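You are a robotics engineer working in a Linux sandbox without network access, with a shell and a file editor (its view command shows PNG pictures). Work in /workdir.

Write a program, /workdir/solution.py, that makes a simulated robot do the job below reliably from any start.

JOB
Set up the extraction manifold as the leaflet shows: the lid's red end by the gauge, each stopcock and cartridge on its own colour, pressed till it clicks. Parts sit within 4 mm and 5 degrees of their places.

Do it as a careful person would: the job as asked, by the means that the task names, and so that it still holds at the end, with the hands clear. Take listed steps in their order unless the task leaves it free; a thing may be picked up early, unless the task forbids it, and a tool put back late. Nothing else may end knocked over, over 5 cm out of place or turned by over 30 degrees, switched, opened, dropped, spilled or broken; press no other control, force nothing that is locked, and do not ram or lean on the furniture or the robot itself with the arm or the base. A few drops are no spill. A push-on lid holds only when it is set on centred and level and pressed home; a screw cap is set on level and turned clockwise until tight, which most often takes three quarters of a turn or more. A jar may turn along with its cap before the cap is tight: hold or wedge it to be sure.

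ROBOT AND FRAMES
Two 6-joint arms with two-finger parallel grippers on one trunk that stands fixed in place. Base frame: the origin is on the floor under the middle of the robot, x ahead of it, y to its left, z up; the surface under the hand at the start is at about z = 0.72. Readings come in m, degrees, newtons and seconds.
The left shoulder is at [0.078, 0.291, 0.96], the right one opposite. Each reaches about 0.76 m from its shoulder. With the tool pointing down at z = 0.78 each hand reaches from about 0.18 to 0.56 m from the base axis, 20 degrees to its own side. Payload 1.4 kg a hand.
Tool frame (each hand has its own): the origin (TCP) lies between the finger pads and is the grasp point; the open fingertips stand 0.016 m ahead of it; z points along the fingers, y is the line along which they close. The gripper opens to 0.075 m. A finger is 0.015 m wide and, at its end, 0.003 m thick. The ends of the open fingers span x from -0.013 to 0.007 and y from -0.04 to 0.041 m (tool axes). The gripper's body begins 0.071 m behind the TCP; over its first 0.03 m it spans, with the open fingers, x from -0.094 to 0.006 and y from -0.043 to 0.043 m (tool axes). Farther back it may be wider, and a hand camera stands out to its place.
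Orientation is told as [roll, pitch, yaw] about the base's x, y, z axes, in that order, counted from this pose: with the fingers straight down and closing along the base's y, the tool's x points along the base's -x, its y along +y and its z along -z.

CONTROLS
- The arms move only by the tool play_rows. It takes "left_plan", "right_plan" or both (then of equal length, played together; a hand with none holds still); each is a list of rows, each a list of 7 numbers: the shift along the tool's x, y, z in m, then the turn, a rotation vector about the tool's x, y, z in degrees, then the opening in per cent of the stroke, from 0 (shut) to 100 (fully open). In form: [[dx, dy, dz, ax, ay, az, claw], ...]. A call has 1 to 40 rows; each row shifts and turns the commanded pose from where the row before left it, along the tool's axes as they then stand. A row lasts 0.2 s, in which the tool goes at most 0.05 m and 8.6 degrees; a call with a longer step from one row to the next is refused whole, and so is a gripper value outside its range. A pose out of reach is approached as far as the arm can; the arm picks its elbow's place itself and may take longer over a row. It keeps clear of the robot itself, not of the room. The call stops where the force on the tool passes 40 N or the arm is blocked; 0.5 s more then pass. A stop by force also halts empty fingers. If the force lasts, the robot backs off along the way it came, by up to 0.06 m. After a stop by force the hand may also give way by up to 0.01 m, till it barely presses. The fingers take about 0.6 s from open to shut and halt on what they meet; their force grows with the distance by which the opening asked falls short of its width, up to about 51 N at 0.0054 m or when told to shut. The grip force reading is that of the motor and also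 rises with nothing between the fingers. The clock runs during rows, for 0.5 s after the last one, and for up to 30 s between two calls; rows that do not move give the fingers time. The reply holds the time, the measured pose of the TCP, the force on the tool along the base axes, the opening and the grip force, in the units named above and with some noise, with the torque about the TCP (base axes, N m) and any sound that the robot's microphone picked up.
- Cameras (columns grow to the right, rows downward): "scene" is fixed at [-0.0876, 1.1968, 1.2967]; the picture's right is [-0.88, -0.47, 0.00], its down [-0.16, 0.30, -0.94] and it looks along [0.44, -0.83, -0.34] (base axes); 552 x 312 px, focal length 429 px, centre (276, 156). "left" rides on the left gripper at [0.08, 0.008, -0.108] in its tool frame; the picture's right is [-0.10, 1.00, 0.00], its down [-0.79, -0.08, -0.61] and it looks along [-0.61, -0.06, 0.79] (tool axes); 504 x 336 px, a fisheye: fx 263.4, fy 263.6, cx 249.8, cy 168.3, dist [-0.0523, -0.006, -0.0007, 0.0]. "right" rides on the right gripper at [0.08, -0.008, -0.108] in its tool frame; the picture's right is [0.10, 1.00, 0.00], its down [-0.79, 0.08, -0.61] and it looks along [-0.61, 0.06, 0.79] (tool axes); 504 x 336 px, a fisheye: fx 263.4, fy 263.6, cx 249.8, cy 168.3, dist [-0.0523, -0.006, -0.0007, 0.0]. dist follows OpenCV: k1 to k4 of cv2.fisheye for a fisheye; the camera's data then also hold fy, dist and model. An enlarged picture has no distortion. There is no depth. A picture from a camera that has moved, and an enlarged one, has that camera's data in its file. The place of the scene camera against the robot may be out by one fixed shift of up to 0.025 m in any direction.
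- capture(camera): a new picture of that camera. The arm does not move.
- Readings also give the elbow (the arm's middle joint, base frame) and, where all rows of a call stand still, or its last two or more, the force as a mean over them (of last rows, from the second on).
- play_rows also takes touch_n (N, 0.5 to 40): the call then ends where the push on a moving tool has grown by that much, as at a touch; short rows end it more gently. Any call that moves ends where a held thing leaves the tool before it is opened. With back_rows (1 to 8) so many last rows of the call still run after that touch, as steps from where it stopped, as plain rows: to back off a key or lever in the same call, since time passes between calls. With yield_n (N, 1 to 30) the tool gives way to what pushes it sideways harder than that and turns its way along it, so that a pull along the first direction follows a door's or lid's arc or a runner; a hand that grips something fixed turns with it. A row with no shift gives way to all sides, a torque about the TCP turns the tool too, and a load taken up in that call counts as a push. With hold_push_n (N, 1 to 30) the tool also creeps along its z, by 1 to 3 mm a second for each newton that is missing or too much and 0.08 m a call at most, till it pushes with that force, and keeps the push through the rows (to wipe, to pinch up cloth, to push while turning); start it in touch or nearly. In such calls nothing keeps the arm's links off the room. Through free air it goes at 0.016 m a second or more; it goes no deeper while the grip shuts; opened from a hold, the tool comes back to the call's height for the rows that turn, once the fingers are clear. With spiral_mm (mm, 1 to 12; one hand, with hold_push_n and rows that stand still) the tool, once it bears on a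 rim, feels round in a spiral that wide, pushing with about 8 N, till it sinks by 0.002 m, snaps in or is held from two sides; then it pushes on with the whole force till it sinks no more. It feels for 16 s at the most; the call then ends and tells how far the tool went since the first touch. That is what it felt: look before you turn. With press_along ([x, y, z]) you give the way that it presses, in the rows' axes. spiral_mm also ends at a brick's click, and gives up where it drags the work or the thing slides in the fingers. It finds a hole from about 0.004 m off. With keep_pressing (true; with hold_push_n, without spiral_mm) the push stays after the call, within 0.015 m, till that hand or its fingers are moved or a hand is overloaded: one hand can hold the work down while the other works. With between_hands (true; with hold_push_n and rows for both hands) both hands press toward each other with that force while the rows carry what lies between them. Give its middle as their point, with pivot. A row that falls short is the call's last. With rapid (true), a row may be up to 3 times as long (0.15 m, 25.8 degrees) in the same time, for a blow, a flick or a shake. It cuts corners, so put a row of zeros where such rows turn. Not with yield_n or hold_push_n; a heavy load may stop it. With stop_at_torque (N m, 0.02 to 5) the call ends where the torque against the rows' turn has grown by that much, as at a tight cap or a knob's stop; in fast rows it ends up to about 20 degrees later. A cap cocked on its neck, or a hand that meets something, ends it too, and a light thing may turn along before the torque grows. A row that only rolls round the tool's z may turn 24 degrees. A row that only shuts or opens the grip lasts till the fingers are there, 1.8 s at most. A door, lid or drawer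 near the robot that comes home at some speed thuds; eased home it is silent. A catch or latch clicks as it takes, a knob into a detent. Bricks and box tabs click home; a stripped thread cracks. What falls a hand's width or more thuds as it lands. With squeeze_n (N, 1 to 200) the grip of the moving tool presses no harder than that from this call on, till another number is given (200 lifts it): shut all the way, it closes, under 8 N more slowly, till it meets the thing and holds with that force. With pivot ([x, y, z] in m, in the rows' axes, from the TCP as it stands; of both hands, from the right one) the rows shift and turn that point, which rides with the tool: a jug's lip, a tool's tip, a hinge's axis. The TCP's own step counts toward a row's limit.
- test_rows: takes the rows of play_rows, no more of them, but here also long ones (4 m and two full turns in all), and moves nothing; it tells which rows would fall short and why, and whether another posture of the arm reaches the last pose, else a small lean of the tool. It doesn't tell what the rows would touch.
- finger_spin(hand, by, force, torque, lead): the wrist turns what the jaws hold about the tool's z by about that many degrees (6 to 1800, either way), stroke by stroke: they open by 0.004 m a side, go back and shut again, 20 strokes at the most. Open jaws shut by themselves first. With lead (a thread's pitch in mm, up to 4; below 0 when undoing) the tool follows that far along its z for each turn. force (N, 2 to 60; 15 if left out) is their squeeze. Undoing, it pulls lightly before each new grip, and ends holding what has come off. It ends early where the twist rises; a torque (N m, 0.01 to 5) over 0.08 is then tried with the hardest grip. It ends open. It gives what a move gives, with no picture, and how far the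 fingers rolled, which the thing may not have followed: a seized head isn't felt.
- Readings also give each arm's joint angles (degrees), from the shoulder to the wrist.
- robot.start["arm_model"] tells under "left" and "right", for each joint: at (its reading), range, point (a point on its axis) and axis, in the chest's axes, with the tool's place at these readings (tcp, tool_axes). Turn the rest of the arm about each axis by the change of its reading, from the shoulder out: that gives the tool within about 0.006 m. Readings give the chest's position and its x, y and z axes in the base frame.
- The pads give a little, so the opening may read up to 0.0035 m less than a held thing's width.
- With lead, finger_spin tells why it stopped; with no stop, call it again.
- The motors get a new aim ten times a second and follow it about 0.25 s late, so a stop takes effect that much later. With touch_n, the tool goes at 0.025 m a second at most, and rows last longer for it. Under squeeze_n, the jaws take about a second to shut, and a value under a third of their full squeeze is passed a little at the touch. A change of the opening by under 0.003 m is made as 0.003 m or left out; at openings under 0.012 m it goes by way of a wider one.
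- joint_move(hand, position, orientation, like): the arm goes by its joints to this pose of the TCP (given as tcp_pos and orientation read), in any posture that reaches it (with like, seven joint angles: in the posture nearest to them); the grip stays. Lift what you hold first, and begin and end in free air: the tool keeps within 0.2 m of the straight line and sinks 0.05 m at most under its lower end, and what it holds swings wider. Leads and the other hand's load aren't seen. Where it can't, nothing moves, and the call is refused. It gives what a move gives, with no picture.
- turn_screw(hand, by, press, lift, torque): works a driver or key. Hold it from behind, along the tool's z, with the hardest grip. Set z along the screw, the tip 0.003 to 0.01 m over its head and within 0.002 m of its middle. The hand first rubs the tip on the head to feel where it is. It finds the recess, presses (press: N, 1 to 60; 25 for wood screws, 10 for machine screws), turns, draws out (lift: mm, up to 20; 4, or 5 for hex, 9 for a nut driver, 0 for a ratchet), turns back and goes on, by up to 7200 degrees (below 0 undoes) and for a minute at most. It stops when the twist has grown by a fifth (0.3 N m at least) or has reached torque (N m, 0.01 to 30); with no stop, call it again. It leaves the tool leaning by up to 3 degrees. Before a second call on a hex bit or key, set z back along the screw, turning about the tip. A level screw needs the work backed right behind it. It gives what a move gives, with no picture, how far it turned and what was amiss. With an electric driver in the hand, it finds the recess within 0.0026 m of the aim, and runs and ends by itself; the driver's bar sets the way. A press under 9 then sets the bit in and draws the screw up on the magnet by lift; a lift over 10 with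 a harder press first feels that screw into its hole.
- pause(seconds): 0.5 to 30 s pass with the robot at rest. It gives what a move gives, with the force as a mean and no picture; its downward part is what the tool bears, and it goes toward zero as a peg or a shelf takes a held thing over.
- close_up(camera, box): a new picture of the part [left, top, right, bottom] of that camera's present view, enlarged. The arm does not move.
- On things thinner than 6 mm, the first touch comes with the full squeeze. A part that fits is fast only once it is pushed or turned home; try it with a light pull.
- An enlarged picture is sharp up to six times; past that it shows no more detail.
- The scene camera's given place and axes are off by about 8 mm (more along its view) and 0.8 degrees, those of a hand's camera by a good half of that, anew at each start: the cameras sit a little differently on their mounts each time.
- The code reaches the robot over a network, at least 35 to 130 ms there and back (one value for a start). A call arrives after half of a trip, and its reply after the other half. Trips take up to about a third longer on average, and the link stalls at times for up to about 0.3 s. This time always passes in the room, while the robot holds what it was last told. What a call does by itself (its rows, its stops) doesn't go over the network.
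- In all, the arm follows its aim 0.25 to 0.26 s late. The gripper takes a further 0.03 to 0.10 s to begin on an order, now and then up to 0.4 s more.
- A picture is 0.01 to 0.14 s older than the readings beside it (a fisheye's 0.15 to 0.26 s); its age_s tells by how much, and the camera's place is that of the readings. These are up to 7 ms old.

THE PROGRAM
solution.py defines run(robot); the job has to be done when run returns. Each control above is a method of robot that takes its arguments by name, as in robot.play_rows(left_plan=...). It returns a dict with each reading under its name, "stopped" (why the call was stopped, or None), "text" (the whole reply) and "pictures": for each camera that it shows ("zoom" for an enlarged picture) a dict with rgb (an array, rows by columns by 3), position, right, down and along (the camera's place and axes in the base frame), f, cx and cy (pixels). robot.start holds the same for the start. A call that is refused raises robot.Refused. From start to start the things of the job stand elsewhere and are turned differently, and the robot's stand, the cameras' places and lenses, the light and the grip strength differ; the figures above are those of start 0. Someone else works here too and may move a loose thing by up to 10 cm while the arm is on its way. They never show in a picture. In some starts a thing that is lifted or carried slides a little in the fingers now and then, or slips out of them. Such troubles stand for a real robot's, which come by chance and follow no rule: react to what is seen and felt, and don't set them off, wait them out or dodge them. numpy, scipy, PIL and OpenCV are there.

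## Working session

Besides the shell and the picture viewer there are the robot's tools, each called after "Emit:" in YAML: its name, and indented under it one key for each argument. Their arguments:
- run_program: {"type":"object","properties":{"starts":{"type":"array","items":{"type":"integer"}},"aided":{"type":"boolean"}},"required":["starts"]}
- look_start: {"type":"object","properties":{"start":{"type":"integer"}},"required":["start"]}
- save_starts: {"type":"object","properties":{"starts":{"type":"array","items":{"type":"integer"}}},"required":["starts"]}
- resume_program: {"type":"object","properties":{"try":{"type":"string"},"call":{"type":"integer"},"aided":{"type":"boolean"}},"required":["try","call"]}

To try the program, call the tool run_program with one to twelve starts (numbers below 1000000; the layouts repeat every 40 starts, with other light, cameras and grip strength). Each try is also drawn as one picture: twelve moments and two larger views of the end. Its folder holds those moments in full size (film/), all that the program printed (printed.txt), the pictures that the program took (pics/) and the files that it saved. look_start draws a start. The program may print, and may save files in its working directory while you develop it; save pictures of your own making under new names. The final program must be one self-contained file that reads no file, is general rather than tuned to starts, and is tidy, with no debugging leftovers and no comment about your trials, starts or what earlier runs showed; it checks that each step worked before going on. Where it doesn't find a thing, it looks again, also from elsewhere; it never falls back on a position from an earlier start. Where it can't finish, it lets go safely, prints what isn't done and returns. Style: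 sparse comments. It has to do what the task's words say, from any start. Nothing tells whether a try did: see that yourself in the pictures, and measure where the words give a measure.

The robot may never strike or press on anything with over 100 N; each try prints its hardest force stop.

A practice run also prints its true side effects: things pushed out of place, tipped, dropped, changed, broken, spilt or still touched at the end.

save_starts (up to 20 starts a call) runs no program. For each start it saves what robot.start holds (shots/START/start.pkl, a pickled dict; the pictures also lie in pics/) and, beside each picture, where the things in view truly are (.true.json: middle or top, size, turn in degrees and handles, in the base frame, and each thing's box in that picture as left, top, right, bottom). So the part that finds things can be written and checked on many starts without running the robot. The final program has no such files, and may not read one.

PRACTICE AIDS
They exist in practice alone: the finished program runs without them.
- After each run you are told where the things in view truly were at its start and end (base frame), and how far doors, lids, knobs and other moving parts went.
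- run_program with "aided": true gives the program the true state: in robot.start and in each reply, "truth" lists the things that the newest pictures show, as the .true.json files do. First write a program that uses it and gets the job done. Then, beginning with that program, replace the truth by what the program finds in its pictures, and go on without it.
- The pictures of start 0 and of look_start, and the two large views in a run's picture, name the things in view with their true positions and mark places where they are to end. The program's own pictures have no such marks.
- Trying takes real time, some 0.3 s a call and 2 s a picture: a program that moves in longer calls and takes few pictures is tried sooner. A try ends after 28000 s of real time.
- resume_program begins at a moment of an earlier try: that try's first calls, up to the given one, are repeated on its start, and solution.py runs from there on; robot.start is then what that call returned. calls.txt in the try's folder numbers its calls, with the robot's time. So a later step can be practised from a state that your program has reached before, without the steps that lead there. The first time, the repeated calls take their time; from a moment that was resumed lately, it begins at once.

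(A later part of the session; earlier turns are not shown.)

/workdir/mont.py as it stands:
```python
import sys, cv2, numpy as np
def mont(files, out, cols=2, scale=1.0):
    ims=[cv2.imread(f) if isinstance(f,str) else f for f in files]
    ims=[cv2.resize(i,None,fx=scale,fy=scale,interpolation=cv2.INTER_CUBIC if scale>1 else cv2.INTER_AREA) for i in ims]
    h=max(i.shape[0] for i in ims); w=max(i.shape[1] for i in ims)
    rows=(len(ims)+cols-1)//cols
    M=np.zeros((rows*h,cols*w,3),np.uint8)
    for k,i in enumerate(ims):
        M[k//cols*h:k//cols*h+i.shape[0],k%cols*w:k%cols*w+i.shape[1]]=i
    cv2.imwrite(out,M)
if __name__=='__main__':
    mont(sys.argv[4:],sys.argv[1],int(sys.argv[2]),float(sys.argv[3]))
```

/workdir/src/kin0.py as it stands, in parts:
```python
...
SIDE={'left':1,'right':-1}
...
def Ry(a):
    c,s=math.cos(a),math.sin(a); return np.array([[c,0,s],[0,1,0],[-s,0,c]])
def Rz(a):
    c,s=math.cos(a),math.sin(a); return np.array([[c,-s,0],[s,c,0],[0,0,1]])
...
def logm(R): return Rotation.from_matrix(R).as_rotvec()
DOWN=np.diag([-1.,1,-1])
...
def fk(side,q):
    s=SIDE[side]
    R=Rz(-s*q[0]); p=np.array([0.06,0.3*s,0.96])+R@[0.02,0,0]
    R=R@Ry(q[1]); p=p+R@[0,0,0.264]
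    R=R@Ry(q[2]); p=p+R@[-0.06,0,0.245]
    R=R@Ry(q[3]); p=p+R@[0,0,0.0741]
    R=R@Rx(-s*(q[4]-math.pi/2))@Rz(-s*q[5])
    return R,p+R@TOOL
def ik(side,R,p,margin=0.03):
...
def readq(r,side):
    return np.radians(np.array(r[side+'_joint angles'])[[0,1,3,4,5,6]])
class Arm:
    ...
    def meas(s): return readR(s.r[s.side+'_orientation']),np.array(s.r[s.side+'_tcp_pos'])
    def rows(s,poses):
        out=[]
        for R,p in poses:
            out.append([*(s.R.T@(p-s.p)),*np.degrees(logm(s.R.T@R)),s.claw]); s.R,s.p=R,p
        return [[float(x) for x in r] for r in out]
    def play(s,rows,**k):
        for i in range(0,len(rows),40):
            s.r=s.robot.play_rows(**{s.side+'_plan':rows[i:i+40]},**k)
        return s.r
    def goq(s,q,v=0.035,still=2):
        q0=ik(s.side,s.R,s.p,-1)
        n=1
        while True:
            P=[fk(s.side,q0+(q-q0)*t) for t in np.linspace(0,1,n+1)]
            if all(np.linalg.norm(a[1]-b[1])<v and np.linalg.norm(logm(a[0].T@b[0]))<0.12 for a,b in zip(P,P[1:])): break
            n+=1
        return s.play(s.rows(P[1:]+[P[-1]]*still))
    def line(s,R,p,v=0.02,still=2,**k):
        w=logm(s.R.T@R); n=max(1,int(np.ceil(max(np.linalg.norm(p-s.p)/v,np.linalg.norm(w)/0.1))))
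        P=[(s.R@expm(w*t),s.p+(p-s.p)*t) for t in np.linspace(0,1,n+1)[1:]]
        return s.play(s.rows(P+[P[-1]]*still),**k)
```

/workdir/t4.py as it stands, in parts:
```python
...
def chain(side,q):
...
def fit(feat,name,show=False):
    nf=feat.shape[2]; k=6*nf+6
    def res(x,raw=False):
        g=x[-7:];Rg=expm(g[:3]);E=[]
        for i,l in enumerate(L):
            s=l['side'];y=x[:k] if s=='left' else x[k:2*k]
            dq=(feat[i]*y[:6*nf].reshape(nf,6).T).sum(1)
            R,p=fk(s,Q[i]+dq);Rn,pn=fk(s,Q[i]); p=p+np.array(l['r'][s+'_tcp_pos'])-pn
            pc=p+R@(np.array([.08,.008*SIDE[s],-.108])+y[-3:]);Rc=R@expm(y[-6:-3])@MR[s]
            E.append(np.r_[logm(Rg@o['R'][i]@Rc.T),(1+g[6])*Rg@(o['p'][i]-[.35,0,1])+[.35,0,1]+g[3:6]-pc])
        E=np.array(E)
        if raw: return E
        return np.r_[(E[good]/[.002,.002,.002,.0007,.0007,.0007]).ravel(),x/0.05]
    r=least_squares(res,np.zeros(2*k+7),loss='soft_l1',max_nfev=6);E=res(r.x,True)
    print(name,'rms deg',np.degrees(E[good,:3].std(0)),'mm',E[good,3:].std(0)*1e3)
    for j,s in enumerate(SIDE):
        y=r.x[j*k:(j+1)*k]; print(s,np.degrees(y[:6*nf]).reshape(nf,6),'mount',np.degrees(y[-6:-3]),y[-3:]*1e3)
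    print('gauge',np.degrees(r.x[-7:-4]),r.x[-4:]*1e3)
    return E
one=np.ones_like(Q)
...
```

```bash
cd /workdir; sed -i "s/,loss='soft_l1',max_nfev=6//" t4.py; time python3 t4.py
```

```text
[0.   2.39 0.5  0.38 0.27 0.01] [ 0.    6.51  5.26  0.38 -0.02  0.  ]
off rms deg [0.2  0.18 0.23] mm [0.73 0.75 0.77]
left [[-0.83  0.01  0.53  0.75 -0.6   1.33]] mount [-0.16  0.14 -1.31] [-0.06 -2.73 -0.46]
right [[ 0.62  0.29  0.08 -0.16  0.65  0.39]] mount [ 0.64 -0.02  0.37] [-4.4   2.43  4.72]
gauge [-0.14  0.67  0.77] [-1.41  4.52 -3.97 -8.12]
off+g rms deg [0.14 0.13 0.21] mm [0.63 0.69 0.63]
left [[-0.78 -0.13  0.08  0.78 -0.64  1.36]
 [-0.    0.05  0.09  0.39  1.02  4.36]] mount [-0.16  0.22 -1.34] [-0.14 -2.7   0.17]
right [[ 0.65  0.21  0.07 -0.29  0.51  0.45]
 [ 0.    0.03  0.03  0.42  0.34  6.76]] mount [ 0.64 -0.01  0.43] [-4.47  2.28  4.96]
gauge [-0.13  1.08  0.74] [-2.06  4.4  -6.03 -8.88]
off+g+sg+fr rms deg [0.09 0.08 0.11] mm [0.47 0.51 0.64]
left [[-0.78 -0.05 -0.04  0.73 -0.66  1.37]
 [ 0.    0.06  0.12  0.19  0.58 -0.18]
 [-0.   -0.05 -0.04  0.14  0.11  0.06]
 [-0.13 -0.06 -0.03 -0.07 -0.12 -0.16]] mount [-0.14  0.26 -1.35] [-0.16 -2.71  0.19]
right [[ 0.62  0.14  0.05 -0.32  0.52  0.46]
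 [ 0.    0.04  0.03  0.17  0.07 -0.22]
 [-0.    0.14  0.05  0.13  0.06  0.09]
 [-0.12 -0.05 -0.03 -0.07 -0.09 -0.16]] mount [ 0.6  -0.01  0.44] [-4.63  2.33  4.72]
gauge [-0.16  1.13  0.73] [-1.89  4.29 -6.27 -9.6 ]
real	0m8.052s
user	0m9.291s
sys	0m0.087s
```

```bash
cd /workdir; cat > t5.py <<'EOF'
from t4 import *
T=[]
for l,q in zip(L,Q):
    s=l['side'];O,A,R,p=chain(s,q)
    F=np.array(l['r'][s+'_mean force']);M=np.array(l['r'][s+'_ft_torque'])
    T.append([A[j]@(np.cross(p-O[j],F)+M) for j in range(6)])
T=np.array(T)
dq=np.array([l['qc']-l['q0'] for l in L])
import matplotlib; matplotlib.use('Agg'); import matplotlib.pyplot as plt
f,ax=plt.subplots(2,6,figsize=(18,7))
for j in range(6):
    k=np.linalg.lstsq(np.c_[S[:,j],one[:,0],G[:,j]],-T[:,j],rcond=None)[0]; print(j,k)
    ax[0,j].scatter(np.degrees(S[:,j]),-T[:,j],c=sd=='left',s=10,cmap='bwr')
    ax[1,j].scatter(np.degrees(dq[:,j]),np.degrees(S[:,j]),c=np.abs(G[:,j]),s=10)
plt.tight_layout();plt.savefig('v/a.png',dpi=80)
EOF
python3 t5.py
```

```text
Traceback (most recent call last):
  File "/workdir/t5.py", line 9, in <module>
    import matplotlib; matplotlib.use('Agg'); import matplotlib.pyplot as plt
    ^^^^^^^^^^^^^^^^^
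ModuleNotFoundError: No module named 'matplotlib'
```

View /workdir/v/a.png

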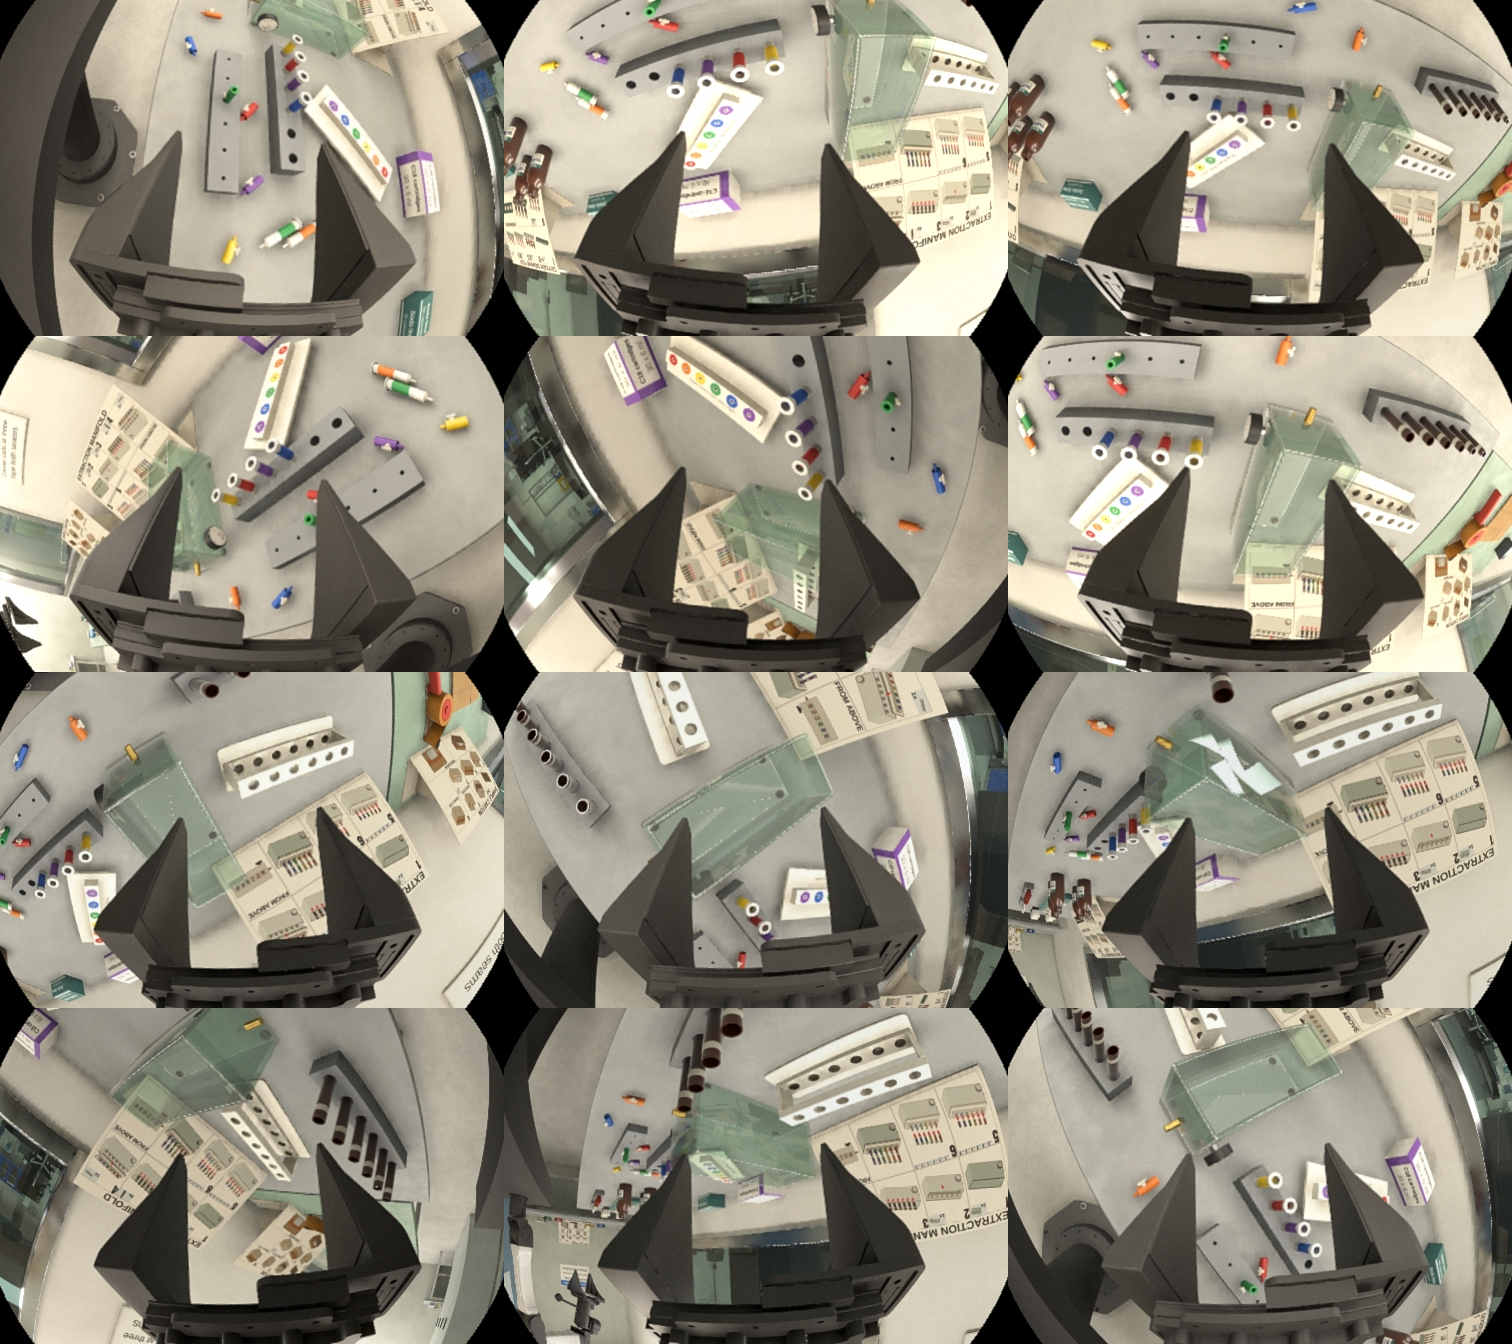

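```bash
cd /workdir; cat > t5.py <<'EOF'
from t4 import *
T=[]
for l,q in zip(L,Q):
    s=l['side'];O,A,R,p=chain(s,q)
    F=np.array(l['r'][s+'_mean force']);M=np.array(l['r'][s+'_ft_torque'])
    T.append([A[j]@(np.cross(p-O[j],F)+M) for j in range(6)])
T=np.array(T)
dq=np.array([l['qc']-l['q0'] for l in L])
for j in range(6):
  for s in SIDE:
    m=sd==s
    X=np.c_[S[m,j],one[m,0],G[m,j]]
    k=np.linalg.lstsq(X,-T[m,j],rcond=None)[0]
    m2=m&(np.abs(dq[:,j])>0.08); sg=np.sign(dq[m2,j])
    X2=np.c_[sg,sg*np.abs(G[m2,j])*(j in(1,2,3)),one[m2,0],G[m2,j]*(j in(1,2,3))]
    k2=np.linalg.lstsq(X2,np.degrees(S[m2,j]),rcond=None)[0]
    print(j,s,'Kp',k,'res',(X@k+T[m,j]).std().round(3),'| dead',k2,'res',(X2@k2-np.degrees(S[m2,j])).std().round(2))
EOF
python3 t5.py; pip list 2>/dev/null | head -30; which gcc g++ cc; free -g
```

```text
0 left Kp [41.66 -0.15  0.  ] res 0.611 | dead [ 0.28  0.   -0.04  0.  ] res 0.15
0 right Kp [12.16 -0.01  0.  ] res 0.602 | dead [0.3  0.   0.13 0.  ] res 0.18
1 left Kp [-16.92   0.25  -0.08] res 0.398 | dead [ 0.4   0.08 -0.07 -0.02] res 0.17
1 right Kp [-13.39   0.29  -0.07] res 0.461 | dead [ 0.12  0.12  0.03 -0.01] res 0.19
2 left Kp [86.9  -1.13  0.18] res 0.639 | dead [0.51 0.08 0.01 0.  ] res 0.25
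2 right Kp [84.98 -0.79  0.16] res 0.578 | dead [-0.28  0.23  0.6  -0.16] res 0.27
3 left Kp [-37.55  -0.46   0.63] res 0.816 | dead [ 0.51  0.48 -0.    0.13] res 0.21
3 right Kp [-22.23  -0.14  -0.19] res 0.987 | dead [ 0.73  0.45  0.07 -0.06] res 0.25
4 left Kp [ 2.01  0.05 -0.26] res 0.161 | dead [0.96 0.   0.   0.  ] res 0.22
4 right Kp [ 3.21 -0.   -0.05] res 0.156 | dead [0.9  0.   0.12 0.  ] res 0.23
5 left Kp [2.14 0.03 0.56] res 0.185 | dead [ 0.62  0.   -0.    0.  ] res 0.18
5 right Kp [ 2.96 -0.03  0.63] res 0.173 | dead [0.76 0.   0.16 0.  ] res 0.18
               total        used        free      shared  buff/cache   available
Mem:               3           0           3           0           0           3
Swap:              0           0           0which: no gcc in (/usr/local/sbin:/usr/local/bin:/usr/sbin:/usr/bin:/sbin:/bin)
which: no g++ in (/usr/local/sbin:/usr/local/bin:/usr/sbin:/usr/bin:/sbin:/bin)
which: no cc in (/usr/local/sbin:/usr/local/bin:/usr/sbin:/usr/bin:/sbin:/bin)
```

```bash
cd /workdir; cat > src/exp2.py <<'EOF'
np.set_printoptions(precision=2,suppress=True,linewidth=200)
def orient(az,tilt,roll=0): return Rz(np.radians(az))@Ry(-np.radians(tilt))@DOWN@Rz(np.radians(roll))
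def fine(robot,A):
    a=A['right']; rng=np.random.default_rng(0); log=[]
    def cmd(qs,**k):
        r=a.play(a.rows([fk('right',q) for q in qs]),**k); Rm,pm=a.meas()
        q=ik('right',Rm,pm,-1); log.append((np.array(qs),q,r['time_s'],r['right_ft_force'],r['right_ft_torque'])); return q
    q0=ik('right',orient(25,40),np.array([.55,-.05,.93])); a.goq(q0,still=0)
    for i in range(4):
        q=cmd([q0]); print('creep',np.degrees(q0-q),a.r['time_s'])
    robot.pause(seconds=5); q=cmd([q0]); print('creep',np.degrees(q0-q),a.r['time_s'])
    for sg in (1,-1,1):
        base=cmd([q0]); 
        for k in range(1,13):
            qc=q0+sg*np.radians(0.2*k); q=cmd([qc]); print('ramp',sg*0.2*k,np.degrees(q-q0),np.degrees(qc-q))
    for t in range(4):
        q1=q0+rng.normal(size=6)*0.02
        amp=np.radians([.5,1.6,1.6,1.4,1.4,1.2])
        q=cmd([q1+amp*f*(-1)**i for i,f in enumerate(np.repeat(1.3*np.linspace(1,.4,6),1))]+[q1]); print('dither1',np.degrees(q1-q))
        q1=q0+rng.normal(size=6)*0.02
        q=cmd(np.repeat([q1+amp*f*(-1)**i for i,f in enumerate(np.linspace(1,.5,6))]+[q1],2,0)); print('dither2',np.degrees(q1-q))
    D=np.radians([.28,.95,1.0,.8,.95,.7]); R0,p0=fk('right',q0)
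    for t in range(10):
        p=p0+rng.normal(size=3)*0.003; qd=ik('right',R0,p); o=''
        for it in range(3):
            qc=qd+D*np.sign(qd-q)*(np.abs(qd-q)>0.0008); q=cmd([qc,qc]); o+=f' {(fk("right",q)[1]-p)*1e3}'
            if it==0: o+=f' {np.degrees(qd-q)}'
        print('ff',o)
    pickle.dump(log,open('fine.pkl','wb'))
def press(robot,A):
    a=A['right']; log=[]; a.claw=0
    for tilt,pos in ((0,[.33,-.40,.76]),(35,[.58,-.42,.76])):
        R=orient(-15,tilt); p=np.array(pos); a.goq(ik('right',R,p+[0,0,.1])); a.line(R,p)
        for z in list(np.arange(.74,.675,-.008))+[.70,.72,.74]:
            p[2]=z; r=a.line(R,p.copy(),v=0.005); Rm,pm=a.meas(); qc=ik('right',R,p,-1)
            print(round(z,3),r['stopped'],(pm-p)*1e3,round(pm[2],4),np.degrees(logm(Rm@R.T)),np.degrees(qc-readq(r,'right')),r.get('right_mean force'),r['right_ft_torque'])
            log.append((qc,readq(r,'right'),r.get('right_mean force'),r['right_ft_torque']))
            if r['stopped']: print(r['text']); break
        p[2]=.85; r=a.line(R,p.copy()); print('up',(a.meas()[1]-p)*1e3)
    pickle.dump(log,open('press.pkl','wb'))
def look(robot,a,tgt,dist,az,el,rolls=(0,30,-30,60,-60,90,-90,120,-120,150,-150,180),off=0.35):
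    al=Rz(np.radians(az))@np.array([math.cos(np.radians(el)),0,-math.sin(np.radians(el))])
    for ro in rolls:
        R=orient(az,90-el,ro)@Ry(off); p=np.array(tgt)-dist*al-R@[.08,0,-.108]
        q=ik(a.side,R,p)
        if q is not None:
            R1,p1=a.R,a.p.copy()
            if p1[2]<.9: a.line(R1,p1+[0,0,.9-p1[2]]) if ik(a.side,R1,p1+[0,0,.9-p1[2]]) is not None else None
            a.goq(q); return True
    print('no pose',tgt,az,el); return False
def zoom(robot,side,c,P,half):
    X=(np.array(P)-c['position'])@np.array([c['right'],c['down'],c['along']]).T
    r=np.hypot(X[0],X[1]); th=np.arctan2(r,X[2]); td=th*(1-.0523*th**2-.006*th**4)
    u=c['cx']+c['f']*td*X[0]/r; v=c['cy']+c['f']*td*X[1]/r
    b=[int(max(0,u-half)),int(max(0,v-half)),int(min(504,u+half)),int(min(336,v+half))]
    return robot.close_up(camera=side,box=b)['pictures']['zoom']
def shots(robot,A,jobs):
    log=[]
    for side,tgt,dist,az,el,zs in jobs:
        a=A[side]
        if not look(robot,a,tgt,dist,az,el): continue
        c=robot.capture(camera=side)['pictures'][side]; Z=[]
        for P,half in zs:
            try: Z.append(zoom(robot,side,c,P or tgt,half))
            except robot.Refused as e: print(e)
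        log.append(dict(side=side,r={k:v for k,v in a.r.items() if k!='pictures'},pic=c,zooms=Z,qc=ik(side,a.R,a.p)))
    pickle.dump(log,open('log.pkl','wb'))
def run(robot):
    t0=time.time(); print('t0',t0%10000)
    A={s:Arm(robot,s) for s in SIDE}; x=robot.start['left_tcp_pos'][0]
    park=np.radians([-45,0,80,75,90,0])
    if x==0.3309: fine(robot,A)
    if x==0.3133: press(robot,A)
    if x==0.2898:
        A['left'].goq(park); J=[]
        for az,el in ((0,85),(30,55),(-20,55),(70,50)):
            J.append(('right',[.385,-.11,.73],.23,az,el,[([.365,-.105,.75],42),([.407,-.112,.728],42),(None,140)]))
        for az,el in ((0,85),(30,50),(-10,45),(70,50)):
            J.append(('right',[.468,-.05,.76],.26,az,el,[([.468,-.028,.765],60),(None,140)]))
        for az,el in ((0,85),(-20,50),(40,55)):
            J.append(('right',[.44,-.32,.73],.23,az,el,[(None,60)]))
        for az,el in ((20,60),(0,45),(40,45)):
            J.append(('right',[.638,-.128,.74],.30,az,el,[(None,130)]))
        shots(robot,A,J)
    if x==0.2925:
        A['right'].goq(park); J=[]
        for az,el in ((0,85),(0,55),(-35,55),(30,60)):
            J.append(('left',[.44,.24,.78],.36,az,el,[(None,150)]))
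        for az,el in ((20,80),(0,55),(50,55)):
            J.append(('left',[.54,.52,.76],.30,az,el,[(None,140)]))
        for az,el in ((40,85),(20,50),(70,55)):
            J.append(('left',[.414,.554,.78],.30,az,el,[(None,140),([.41,.51,.78],50)]))
        J.append(('left',[.80,.36,.84],.40,0,30,[(None,130),([.77,.30,.78],42),([.77,.40,.78],42),([.77,.50,.78],42),([.77,.20,.78],42)]))
        shots(robot,A,J)
    print('dur',time.time()-t0)
EOF
cat src/kin0.py src/exp2.py > solution.py
```

```text
(no output)
```

Emit:
run_program:
  starts: [0,1,2,3]

```text
start 0: the program ran to its end; ended at 68 s after 65 calls; force stops 0; side effects: none; picture: runs/005_start0/film.png
truly, at the start (base frame, m): vacuum tank middle [0.518, 0.132, 0.779], turned 0.0 degrees; vial carrier middle [0.533, 0.354, 0.753], turned -98.0 degrees; collection vial middle [0.32, 0.447, 0.773], turned -79.0 degrees; collection vial middle [0.328, 0.408, 0.773], turned -79.0 degrees; collection vial middle [0.335, 0.369, 0.773], turned -79.0 degrees; collection vial middle [0.343, 0.329, 0.773], turned -79.0 degrees; collection vial middle [0.351, 0.29, 0.773], turned -79.0 degrees; collection vial middle [0.358, 0.251, 0.773], turned -79.0 degrees; manifold lid middle [0.638, -0.128, 0.736], turned 140.0 degrees; red stopcock middle [0.407, -0.112, 0.728], turned -39.0 degrees; orange stopcock middle [0.329, 0.094, 0.728], turned -88.0 degrees; yellow stopcock middle [0.386, -0.321, 0.728], turned 159.0 degrees; green stopcock middle [0.365, -0.105, 0.749], turned -90.0 degrees; blue stopcock middle [0.302, -0.007, 0.728], turned 24.0 degrees; purple stopcock middle [0.413, -0.228, 0.728], turned -49.0 degrees; red cartridge middle [0.468, -0.028, 0.763], turned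 -89.0 degrees
truly, at the end (base frame, m): vacuum tank middle [0.518, 0.132, 0.779], turned 0.0 degrees; vial carrier middle [0.533, 0.354, 0.753], turned -98.0 degrees; collection vial middle [0.32, 0.447, 0.773], turned -79.0 degrees; collection vial middle [0.328, 0.408, 0.773], turned -79.0 degrees; collection vial middle [0.335, 0.369, 0.773], turned -79.0 degrees; collection vial middle [0.343, 0.329, 0.773], turned -79.0 degrees; collection vial middle [0.351, 0.29, 0.773], turned -79.0 degrees; collection vial middle [0.358, 0.251, 0.773], turned -79.0 degrees; manifold lid middle [0.638, -0.128, 0.736], turned 140.0 degrees; red stopcock middle [0.407, -0.112, 0.728], turned -39.0 degrees; orange stopcock middle [0.329, 0.094, 0.728], turned -88.0 degrees; yellow stopcock middle [0.386, -0.321, 0.728], turned 159.0 degrees; green stopcock middle [0.365, -0.105, 0.749], turned -90.0 degrees; blue stopcock middle [0.302, -0.007, 0.728], turned 24.0 degrees; purple stopcock middle [0.413, -0.228, 0.728], turned -49.0 degrees; red cartridge middle [0.468, -0.028, 0.763], turned -89.0 degrees
t0 7899.247489452362
dur 141.3946988582611

start 1: the program crashed; ended at 34 s after 34 calls; force stops 0; side effects: none; picture: runs/005_start1/film.png
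truly, at the start (base frame, m): vacuum tank middle [0.473, 0.193, 0.779], turned -180.0 degrees; vial carrier middle [0.553, 0.501, 0.753], turned 106.0 degrees; collection vial middle [0.425, 0.564, 0.773], turned -107.0 degrees; collection vial middle [0.414, 0.525, 0.773], turned -107.0 degrees; collection vial middle [0.402, 0.487, 0.773], turned -107.0 degrees; collection vial middle [0.391, 0.449, 0.773], turned -107.0 degrees; collection vial middle [0.379, 0.41, 0.773], turned -107.0 degrees; collection vial middle [0.368, 0.372, 0.773], turned -107.0 degrees; manifold lid middle [0.682, -0.005, 0.736], turned -91.0 degrees; red stopcock middle [0.28, -0.011, 0.728], turned -67.0 degrees; orange stopcock middle [0.292, 0.133, 0.728], turned -108.0 degrees; yellow stopcock middle [0.305, -0.068, 0.728], turned 48.0 degrees; green stopcock middle [0.33, -0.006, 0.728], turned 140.0 degrees; blue stopcock middle [0.299, 0.077, 0.726], turned 27.0 degrees; purple stopcock middle [0.286, -0.156, 0.726], turned 38.0 degrees; red cartridge middle [0.471, 0.001, 0.763], turned -88.0 degrees
truly, at the end (base frame, m): vacuum tank middle [0.473, 0.193, 0.779], turned -180.0 degrees; vial carrier middle [0.553, 0.501, 0.753], turned 106.0 degrees; collection vial middle [0.425, 0.564, 0.773], turned -107.0 degrees; collection vial middle [0.414, 0.525, 0.773], turned -107.0 degrees; collection vial middle [0.402, 0.487, 0.773], turned -107.0 degrees; collection vial middle [0.391, 0.449, 0.773], turned -107.0 degrees; collection vial middle [0.379, 0.41, 0.773], turned -107.0 degrees; collection vial middle [0.368, 0.372, 0.773], turned -107.0 degrees; manifold lid middle [0.682, -0.005, 0.736], turned -91.0 degrees; red stopcock middle [0.28, -0.011, 0.728], turned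 -67.0 degrees; orange stopcock middle [0.292, 0.133, 0.728], turned -108.0 degrees; yellow stopcock middle [0.305, -0.068, 0.728], turned 48.0 degrees; green stopcock middle [0.33, -0.006, 0.728], turned 140.0 degrees; blue stopcock middle [0.299, 0.077, 0.726], turned 27.0 degrees; purple stopcock middle [0.286, -0.156, 0.726], turned 38.0 degrees; red cartridge middle [0.471, 0.001, 0.763], turned -88.0 degrees
48 0.52 0.42 0.51]
ramp 1.4000000000000001 [0.96 0.02 1.14 0.58 0.84 0.8 ] [0.44 1.38 0.26 0.82 0.56 0.6 ]
ramp 1.6 [1.16 0.48 1.14 0.72 0.8  1.06] [0.44 1.12 0.46 0.88 0.8  0.54]
ramp 1.8 [1.52 0.62 1.4  0.84 1.25 1.05] [0.28 1.18 0.4  0.96 0.55 0.75]
ramp 2.0 [1.54 0.78 1.38 0.89 1.21 1.15] [0.46 1.22 0.62 1.11 0.79 0.85]
ramp 2.2 [1.9  0.98 1.56 1.15 1.59 1.46] [0.3  1.22 0.64 1.05 0.61 0.74]
ramp 2.4000000000000004 [1.96 1.25 2.12 1.62 1.67 1.73] [0.44 1.15 0.28 0.78 0.73 0.67]
ramp -0.2 [0.37 1.13 0.59 0.81 0.77 0.52] [-0.57 -1.33 -0.79 -1.01 -0.97 -0.72]
ramp -0.4 [0.28 1.06 0.66 0.2  0.6  0.5 ] [-0.68 -1.46 -1.06 -0.6  -1.   -0.9 ]
ramp -0.6000000000000001 [0.05 1.11 0.54 0.17 0.5  0.24] [-0.65 -1.71 -1.14 -0.77 -1.1  -0.84]
ramp -0.8 [-0.4   1.11  0.42  0.06 -0.18 -0.12] [-0.4  -1.91 -1.22 -0.86 -0.62 -0.68]
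ramp -1.0 [-0.51  0.57  0.36 -0.44 -0.24 -0.38] [-0.49 -1.57 -1.36 -0.56 -0.76 -0.62]
ramp -1.2000000000000002 [-0.74  0.43  0.14 -0.58 -0.38 -0.57] [-0.46 -1.63 -1.34 -0.62 -0.82 -0.63]
ramp -1.4000000000000001 [-0.85  0.35 -0.15 -0.72 -0.5  -0.73] [-0.55 -1.75 -1.25 -0.68 -0.9  -0.67]
ramp -1.6 [-0.94  0.17 -0.29 -0.89 -0.45 -0.81] [-0.66 -1.77 -1.31 -0.71 -1.15 -0.79]
ramp -1.8 [-1.42  0.11 -0.67 -0.75 -1.07 -0.95] [-0.38 -1.91 -1.13 -1.05 -0.73 -0.85]
ramp -2.0 [-1.51 -0.07 -0.86 -1.1  -1.29 -1.33] [-0.49 -1.93 -1.14 -0.9  -0.71 -0.67]
ramp -2.2 [-1.75 -0.11 -1.22 -1.39 -1.37 -1.43] [-0.45 -2.09 -0.98 -0.81 -0.83 -0.77]
ramp -2.4000000000000004 [-2.04 -0.44 -1.62 -1.36 -1.6  -1.57] [-0.36 -1.96 -0.78 -1.04 -0.8  -0.83]
Traceback (most recent call last):
  File "solution.py", line 139, in run
    if x==0.3309: fine(robot,A)
                  ~~~~^^^^^^^^^
  File "solution.py", line 80, in fine
    base=cmd([q0]);
  File "solution.py", line 73, in cmd
    r=a.play(a.rows([fk('right',q) for q in qs]),**k); Rm,pm=a.meas()
  File "solution.py", line 54, in play
    s.r=s.robot.play_rows(**{s.side+'_plan':rows[i:i+40]},**k)
        ~~~~~~~~~~~~~~~~~^^^^^^^^^^^^^^^^^^^^^^^^^^^^^^^^^^^^^
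Refused: row 1 steps farther than a row can; nothing moved

start 2: the program ran to its end; ended at 46 s after 27 calls; force stops 1, the hardest at 42 N; side effects: none; picture: runs/005_start2/film.png
truly, at the start (base frame, m): vacuum tank middle [0.429, 0.156, 0.779], turned 175.0 degrees; vial carrier middle [0.544, 0.439, 0.753], turned 88.0 degrees; collection vial middle [0.347, 0.463, 0.773], turned -59.0 degrees; collection vial middle [0.367, 0.428, 0.773], turned -59.0 degrees; collection vial middle [0.387, 0.394, 0.773], turned -59.0 degrees; collection vial middle [0.408, 0.36, 0.773], turned -59.0 degrees; collection vial middle [0.428, 0.325, 0.773], turned -59.0 degrees; collection vial middle [0.449, 0.291, 0.773], turned -59.0 degrees; manifold lid middle [0.64, -0.184, 0.736], turned -168.0 degrees; red stopcock middle [0.365, -0.145, 0.749], turned -90.0 degrees; orange stopcock middle [0.308, 0.046, 0.728], turned -74.0 degrees; yellow stopcock middle [0.334, -0.31, 0.728], turned 29.0 degrees; green stopcock middle [0.297, -0.037, 0.728], turned 64.0 degrees; blue stopcock middle [0.365, -0.065, 0.749], turned -90.0 degrees; purple stopcock middle [0.316, -0.223, 0.728], turned -61.0 degrees; red cartridge middle [0.474, -0.084, 0.763], turned -93.0 degrees
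truly, at the end (base frame, m): vacuum tank middle [0.429, 0.156, 0.779], turned 175.0 degrees; vial carrier middle [0.544, 0.439, 0.753], turned 88.0 degrees; collection vial middle [0.347, 0.463, 0.773], turned -59.0 degrees; collection vial middle [0.367, 0.428, 0.773], turned -59.0 degrees; collection vial middle [0.387, 0.394, 0.773], turned -59.0 degrees; collection vial middle [0.408, 0.36, 0.773], turned -59.0 degrees; collection vial middle [0.428, 0.325, 0.773], turned -59.0 degrees; collection vial middle [0.449, 0.291, 0.773], turned -59.0 degrees; manifold lid middle [0.64, -0.184, 0.736], turned -168.0 degrees; red stopcock middle [0.365, -0.145, 0.749], turned -90.0 degrees; orange stopcock middle [0.308, 0.046, 0.728], turned -74.0 degrees; yellow stopcock middle [0.334, -0.31, 0.728], turned 29.0 degrees; green stopcock middle [0.297, -0.037, 0.728], turned 64.0 degrees; blue stopcock middle [0.365, -0.065, 0.749], turned -90.0 degrees; purple stopcock middle [0.316, -0.223, 0.728], turned -61.0 degrees; red cartridge middle [0.474, -0.084, 0.763], turned -93.0 degrees
32.0, 16.9, 0.0, 85.3, 77.4, 90.0, 31.3]
left_elbow: [0.1419, 0.2488, 1.2133]
right_tcp_pos: [0.3349, -0.4023, 0.7349]
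right_orientation: [0.0, 1.6, -15.4]
right_ft_force: [-0.2, 0.1, 7.6]
right_mean force: [-3.55, 1.47, 39.65]
right_ft_torque: [0.02, -0.06, 0.01]
right_finger_gap: 0.0
right_gripper_force: 0.0
right_joint angles: [-19.7, 38.0, 0.0, 116.0, 27.6, 90.1, -4.3]
right_elbow: [0.2322, -0.362, 1.1679]
right joints allow a turn about the tool's z of: [130.0, -120.0]
chest position: [-0.0001, 0.0003, 0.9599]
chest axes: [[1.0, 0.0, 0.0001], [0.0, 1.0, -0.0001], [-0.0001, 0.0001, 1.0]]
stops so far: 1, the hardest at 42 N
stopped in row 4 (right hand): the force on the tool passed its limit at 42 N (the readings are from after the stop); the commanded pose is now the measured one
up [ 5.1 -1.6 45.5]
0.74 None [ 7.8 -5.1 60.4] 0.8004 [ 0.31  0.85 -0.14] [  0.45   5.15   6.36 -12.39   0.19   0.15] [0.51, -0.3, 2.46] [0.03, 0.06, 0.07]
0.732 None [ 8.1 -5.  58.8] 0.7908 [ 0.34  0.94 -0.14] [  0.35   5.27   5.95 -12.2    0.19   0.15] [0.57, -0.14, 2.47] [0.0, 0.09, 0.02]
0.724 None [ 9.1 -5.2 59.2] 0.7832 [ 0.31  0.85 -0.14] [  0.35   5.42   5.78 -12.07   0.19   0.15] [0.5, -0.43, 2.53] [0.01, 0.1, 0.05]
0.716 None [ 7.6 -5.  58.6] 0.7746 [ 0.31  0.85 -0.14] [  0.45   5.79   4.85 -11.62   0.19   0.15] [0.88, -0.01, 2.5] [0.05, 0.1, 0.03]
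0.708 None [ 7.8 -5.5 58.9] 0.7669 [ 0.31  0.85 -0.24] [  0.45   5.98   4.67 -11.53   0.29   0.15] [0.6, -0.07, 2.54] [0.06, 0.07, 0.04]
0.7 None [ 8.2 -5.9 58.9] 0.7589 [ 0.29  0.75 -0.24] [  0.45   6.2    4.23 -11.31   0.29   0.15] [0.25, -0.31, 2.42] [0.05, 0.09, 0.02]
0.692 None [ 7.4 -5.2 57.7] 0.7497 [ 0.34  0.94 -0.24] [  0.45   6.35   3.63 -10.95   0.29   0.15] [0.49, -0.43, 2.28] [0.03, 0.09, 0.06]
0.684 None [ 7.6 -5.2 58.3] 0.7423 [ 0.31  0.85 -0.14] [  0.45   6.72   3.27 -10.86   0.19   0.15] [0.57, -0.25, 2.5] [0.05, 0.08, 0.04]
0.676 None [ 7.4 -5.2 59.4] 0.7354 [ 0.34  0.94 -0.14] [  0.45   7.01   2.75 -10.84   0.19   0.15] [0.29, -0.18, 3.33] [0.02, 0.12, 0.06]
0.7 None [ 7.8 -4.6 36.5] 0.7365 [ 0.34  0.94 -0.14] [ 0.35  3.4   3.93 -8.21  0.19  0.15] [1.66, -0.84, -1.82] [0.0, -0.1, 0.08]
0.72 None [-1.5 -3.3 27.3] 0.7473 [ 0.86  3.19 -0.2 ] [  0.45   2.3    4.42 -10.     0.19   0.15] [2.61, -0.7, -3.08] [-0.05, -0.05, 0.05]
0.74 None [-4.4 -2.  24.6] 0.7646 [ 1.02  3.77 -0.2 ] [  0.35   1.75   4.86 -10.59   0.19   0.05] [-0.86, -0.27, -3.16] [-0.01, -0.09, 0.08]
up [ 5.5 -4.  28.3]
dur 60.08191800117493

start 3: the program ran to its end; ended at 46 s after 41 calls; force stops 0; side effects: none; picture: runs/005_start3/film.png
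truly, at the start (base frame, m): vacuum tank middle [0.44, 0.241, 0.779], turned 162.0 degrees; vial carrier middle [0.544, 0.522, 0.753], turned -90.0 degrees; collection vial middle [0.421, 0.654, 0.773], turned -94.0 degrees; collection vial middle [0.418, 0.614, 0.773], turned -94.0 degrees; collection vial middle [0.415, 0.574, 0.773], turned -94.0 degrees; collection vial middle [0.412, 0.534, 0.773], turned -94.0 degrees; collection vial middle [0.41, 0.494, 0.773], turned -94.0 degrees; collection vial middle [0.407, 0.454, 0.773], turned -94.0 degrees; manifold lid middle [0.647, -0.073, 0.736], turned -8.0 degrees; red stopcock middle [0.32, -0.039, 0.728], turned 124.0 degrees; orange stopcock middle [0.327, 0.106, 0.728], turned -20.0 degrees; yellow stopcock middle [0.364, -0.187, 0.728], turned 87.0 degrees; green stopcock middle [0.403, -0.012, 0.728], turned -169.0 degrees; blue stopcock middle [0.308, 0.027, 0.726], turned -52.0 degrees; purple stopcock middle [0.307, -0.137, 0.726], turned 49.0 degrees; red cartridge middle [0.428, 0.037, 0.729], turned -83.0 degrees
truly, at the end (base frame, m): vacuum tank middle [0.44, 0.241, 0.779], turned 162.0 degrees; vial carrier middle [0.544, 0.522, 0.753], turned -90.0 degrees; collection vial middle [0.421, 0.654, 0.773], turned -94.0 degrees; collection vial middle [0.418, 0.614, 0.773], turned -94.0 degrees; collection vial middle [0.415, 0.574, 0.773], turned -94.0 degrees; collection vial middle [0.412, 0.534, 0.773], turned -94.0 degrees; collection vial middle [0.41, 0.494, 0.773], turned -94.0 degrees; collection vial middle [0.407, 0.454, 0.773], turned -94.0 degrees; manifold lid middle [0.647, -0.073, 0.736], turned -8.0 degrees; red stopcock middle [0.32, -0.039, 0.728], turned 124.0 degrees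; orange stopcock middle [0.327, 0.106, 0.728], turned -20.0 degrees; yellow stopcock middle [0.364, -0.187, 0.728], turned 87.0 degrees; blue stopcock middle [0.308, 0.027, 0.726], turned -52.0 degrees; purple stopcock middle [0.307, -0.137, 0.726], turned 49.0 degrees; red cartridge middle [0.428, 0.037, 0.729], turned -83.0 degrees; orange cartridge middle [0.463, -0.105, 0.763], turned -90.0 degrees
t0 7898.281952142715
dur 89.58608961105347
```

```bash
cd /workdir; ls runs; for r in runs/00[5-8]*; do grep -E '^(t0|dur|no pose)' $r/printed.txt; done
```

```text
002_start1
003_start0
004_start0
005_start0
005_start1
005_start2
005_start3
t0 7899.247489452362
dur 141.3946988582611
t0 7899.756004571915
t0 7899.358276844025
dur 60.08191800117493
t0 7898.281952142715
dur 89.58608961105347
```

```bash
cd /workdir; head -12 runs/005_start1/printed.txt; head -8 runs/005_start2/printed.txt | cut -c1-220
```

```text
t0 7899.756004571915
creep [ 0.09  0.86 -0.82 -1.23  0.6   0.67] 4.5
creep [ 0.1   0.84 -0.78 -1.24  0.6   0.67] 5.3
creep [ 0.1   0.91 -0.92 -1.08  0.6   0.68] 6.0
creep [ 0.1   0.88 -0.84 -1.12  0.6   0.67] 6.8
creep [ 0.13  0.81 -0.71 -1.08  0.72  0.7 ] 13.1
ramp 0.2 [ 0.05 -0.85  0.78  0.66 -0.47 -0.41] [ 0.15  1.05 -0.58 -0.46  0.67  0.61]
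ramp 0.4 [ 0.15 -0.74  0.62  0.72  0.02 -0.18] [ 0.25  1.14 -0.22 -0.32  0.38  0.58]
ramp 0.6000000000000001 [ 0.17 -0.66  0.81  0.55  0.06 -0.01] [ 0.43  1.26 -0.21  0.05  0.54  0.61]
ramp 0.8 [ 0.48 -0.37  0.82  0.56  0.22  0.09] [ 0.32  1.17 -0.02  0.24  0.58  0.71]
ramp 1.0 [ 0.69 -0.09  0.9   0.5   0.38  0.18] [0.31 1.09 0.1  0.5  0.62 0.82]
ramp 1.2000000000000002 [0.94 0.03 0.72 0.68 0.78 0.69] [0.26 1.17 0.48 0.52 0.42 0.51]
t0 7899.358276844025
0.74 None [ 5.1 -2.4  6. ] 0.746 [-0.5  -0.69 -0.5 ] [ 0.09  0.89  0.58 -0.66 -0.2  -0.51] [0.36, -0.19, 2.45] [-0.02, 0.06, -0.05]
0.732 None [ 4.3 -2.1  6.7] 0.7387 [-0.47 -0.6  -0.5 ] [ 0.09  1.09  0.49 -0.89 -0.2  -0.41] [-0.04, 0.0, 2.24] [0.0, 0.04, -0.05]
0.724 None [ 3.8 -1.7 11.3] 0.7353 [-0.32 -0.43 -0.5 ] [-0.01  1.83  0.55 -1.89 -0.2  -0.41] [-0.51, -0.1, 7.0] [0.04, 0.05, -0.01]
0.716 None [ 3.8 -1.7 18.8] 0.7348 [-0.42 -0.4  -0.5 ] [ 0.09  3.3   0.56 -3.26 -0.2  -0.41] [-2.23, 0.69, 13.46] [0.05, 0.01, -0.05]
0.708 None [ 3.7 -2.  26.3] 0.7343 [-0.25 -0.14 -0.5 ] [ 0.09  4.39  0.9  -5.09 -0.2  -0.41] [-2.97, 1.05, 20.0] [0.02, 0.01, -0.06]
0.7 None [ 3.8 -2.1 33.9] 0.7339 [-0.11  0.34 -0.5 ] [ 0.09  5.51  1.39 -7.2  -0.2  -0.41] [-2.93, 0.81, 26.02] [0.04, -0.03, -0.03]
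0.692 None [ 3.6 -2.1 40.9] 0.7329 [ 0.07  1.02 -0.5 ] [ 0.09  6.45  1.82 -9.27 -0.2  -0.41] [-2.43, 1.37, 32.09] [0.0, -0.08, -0.07]
```

```bash
cd /workdir; python3 -c "
import pickle,cv2
from mont import mont
L=pickle.load(open('runs/005_start0/log.pkl','rb'))
Z=[z['rgb'][:,:,::-1].copy() for l in L for z in l['zooms']]
print(len(Z),[z.shape[:2] for z in Z])
mont([Z[i] for i in (0,1,3,4,9,10,12,14,16,20,21,23)],'v/a.png',4,0.8)
L=pickle.load(open('runs/005_start3/log.pkl','rb'))
Z=[z['rgb'][:,:,::-1].copy() for l in L for z in l['zooms']]
print(len(Z))
mont([Z[i] for i in (0,1,2,4,5,8,9,10,13,14,15,16)],'v/b.png',4,0.8)
"
```

```text
26 [(504, 504), (504, 504), (504, 504), (504, 504), (504, 504), (504, 504), (504, 504), (504, 504), (504, 504), (504, 504), (504, 504), (504, 504), (504, 504), (504, 504), (504, 504), (504, 504), (504, 504), (504, 504), (504, 504), (504, 504), (504, 504), (504, 504), (504, 504), (504, 504), (504, 504), (504, 504)]
18
```

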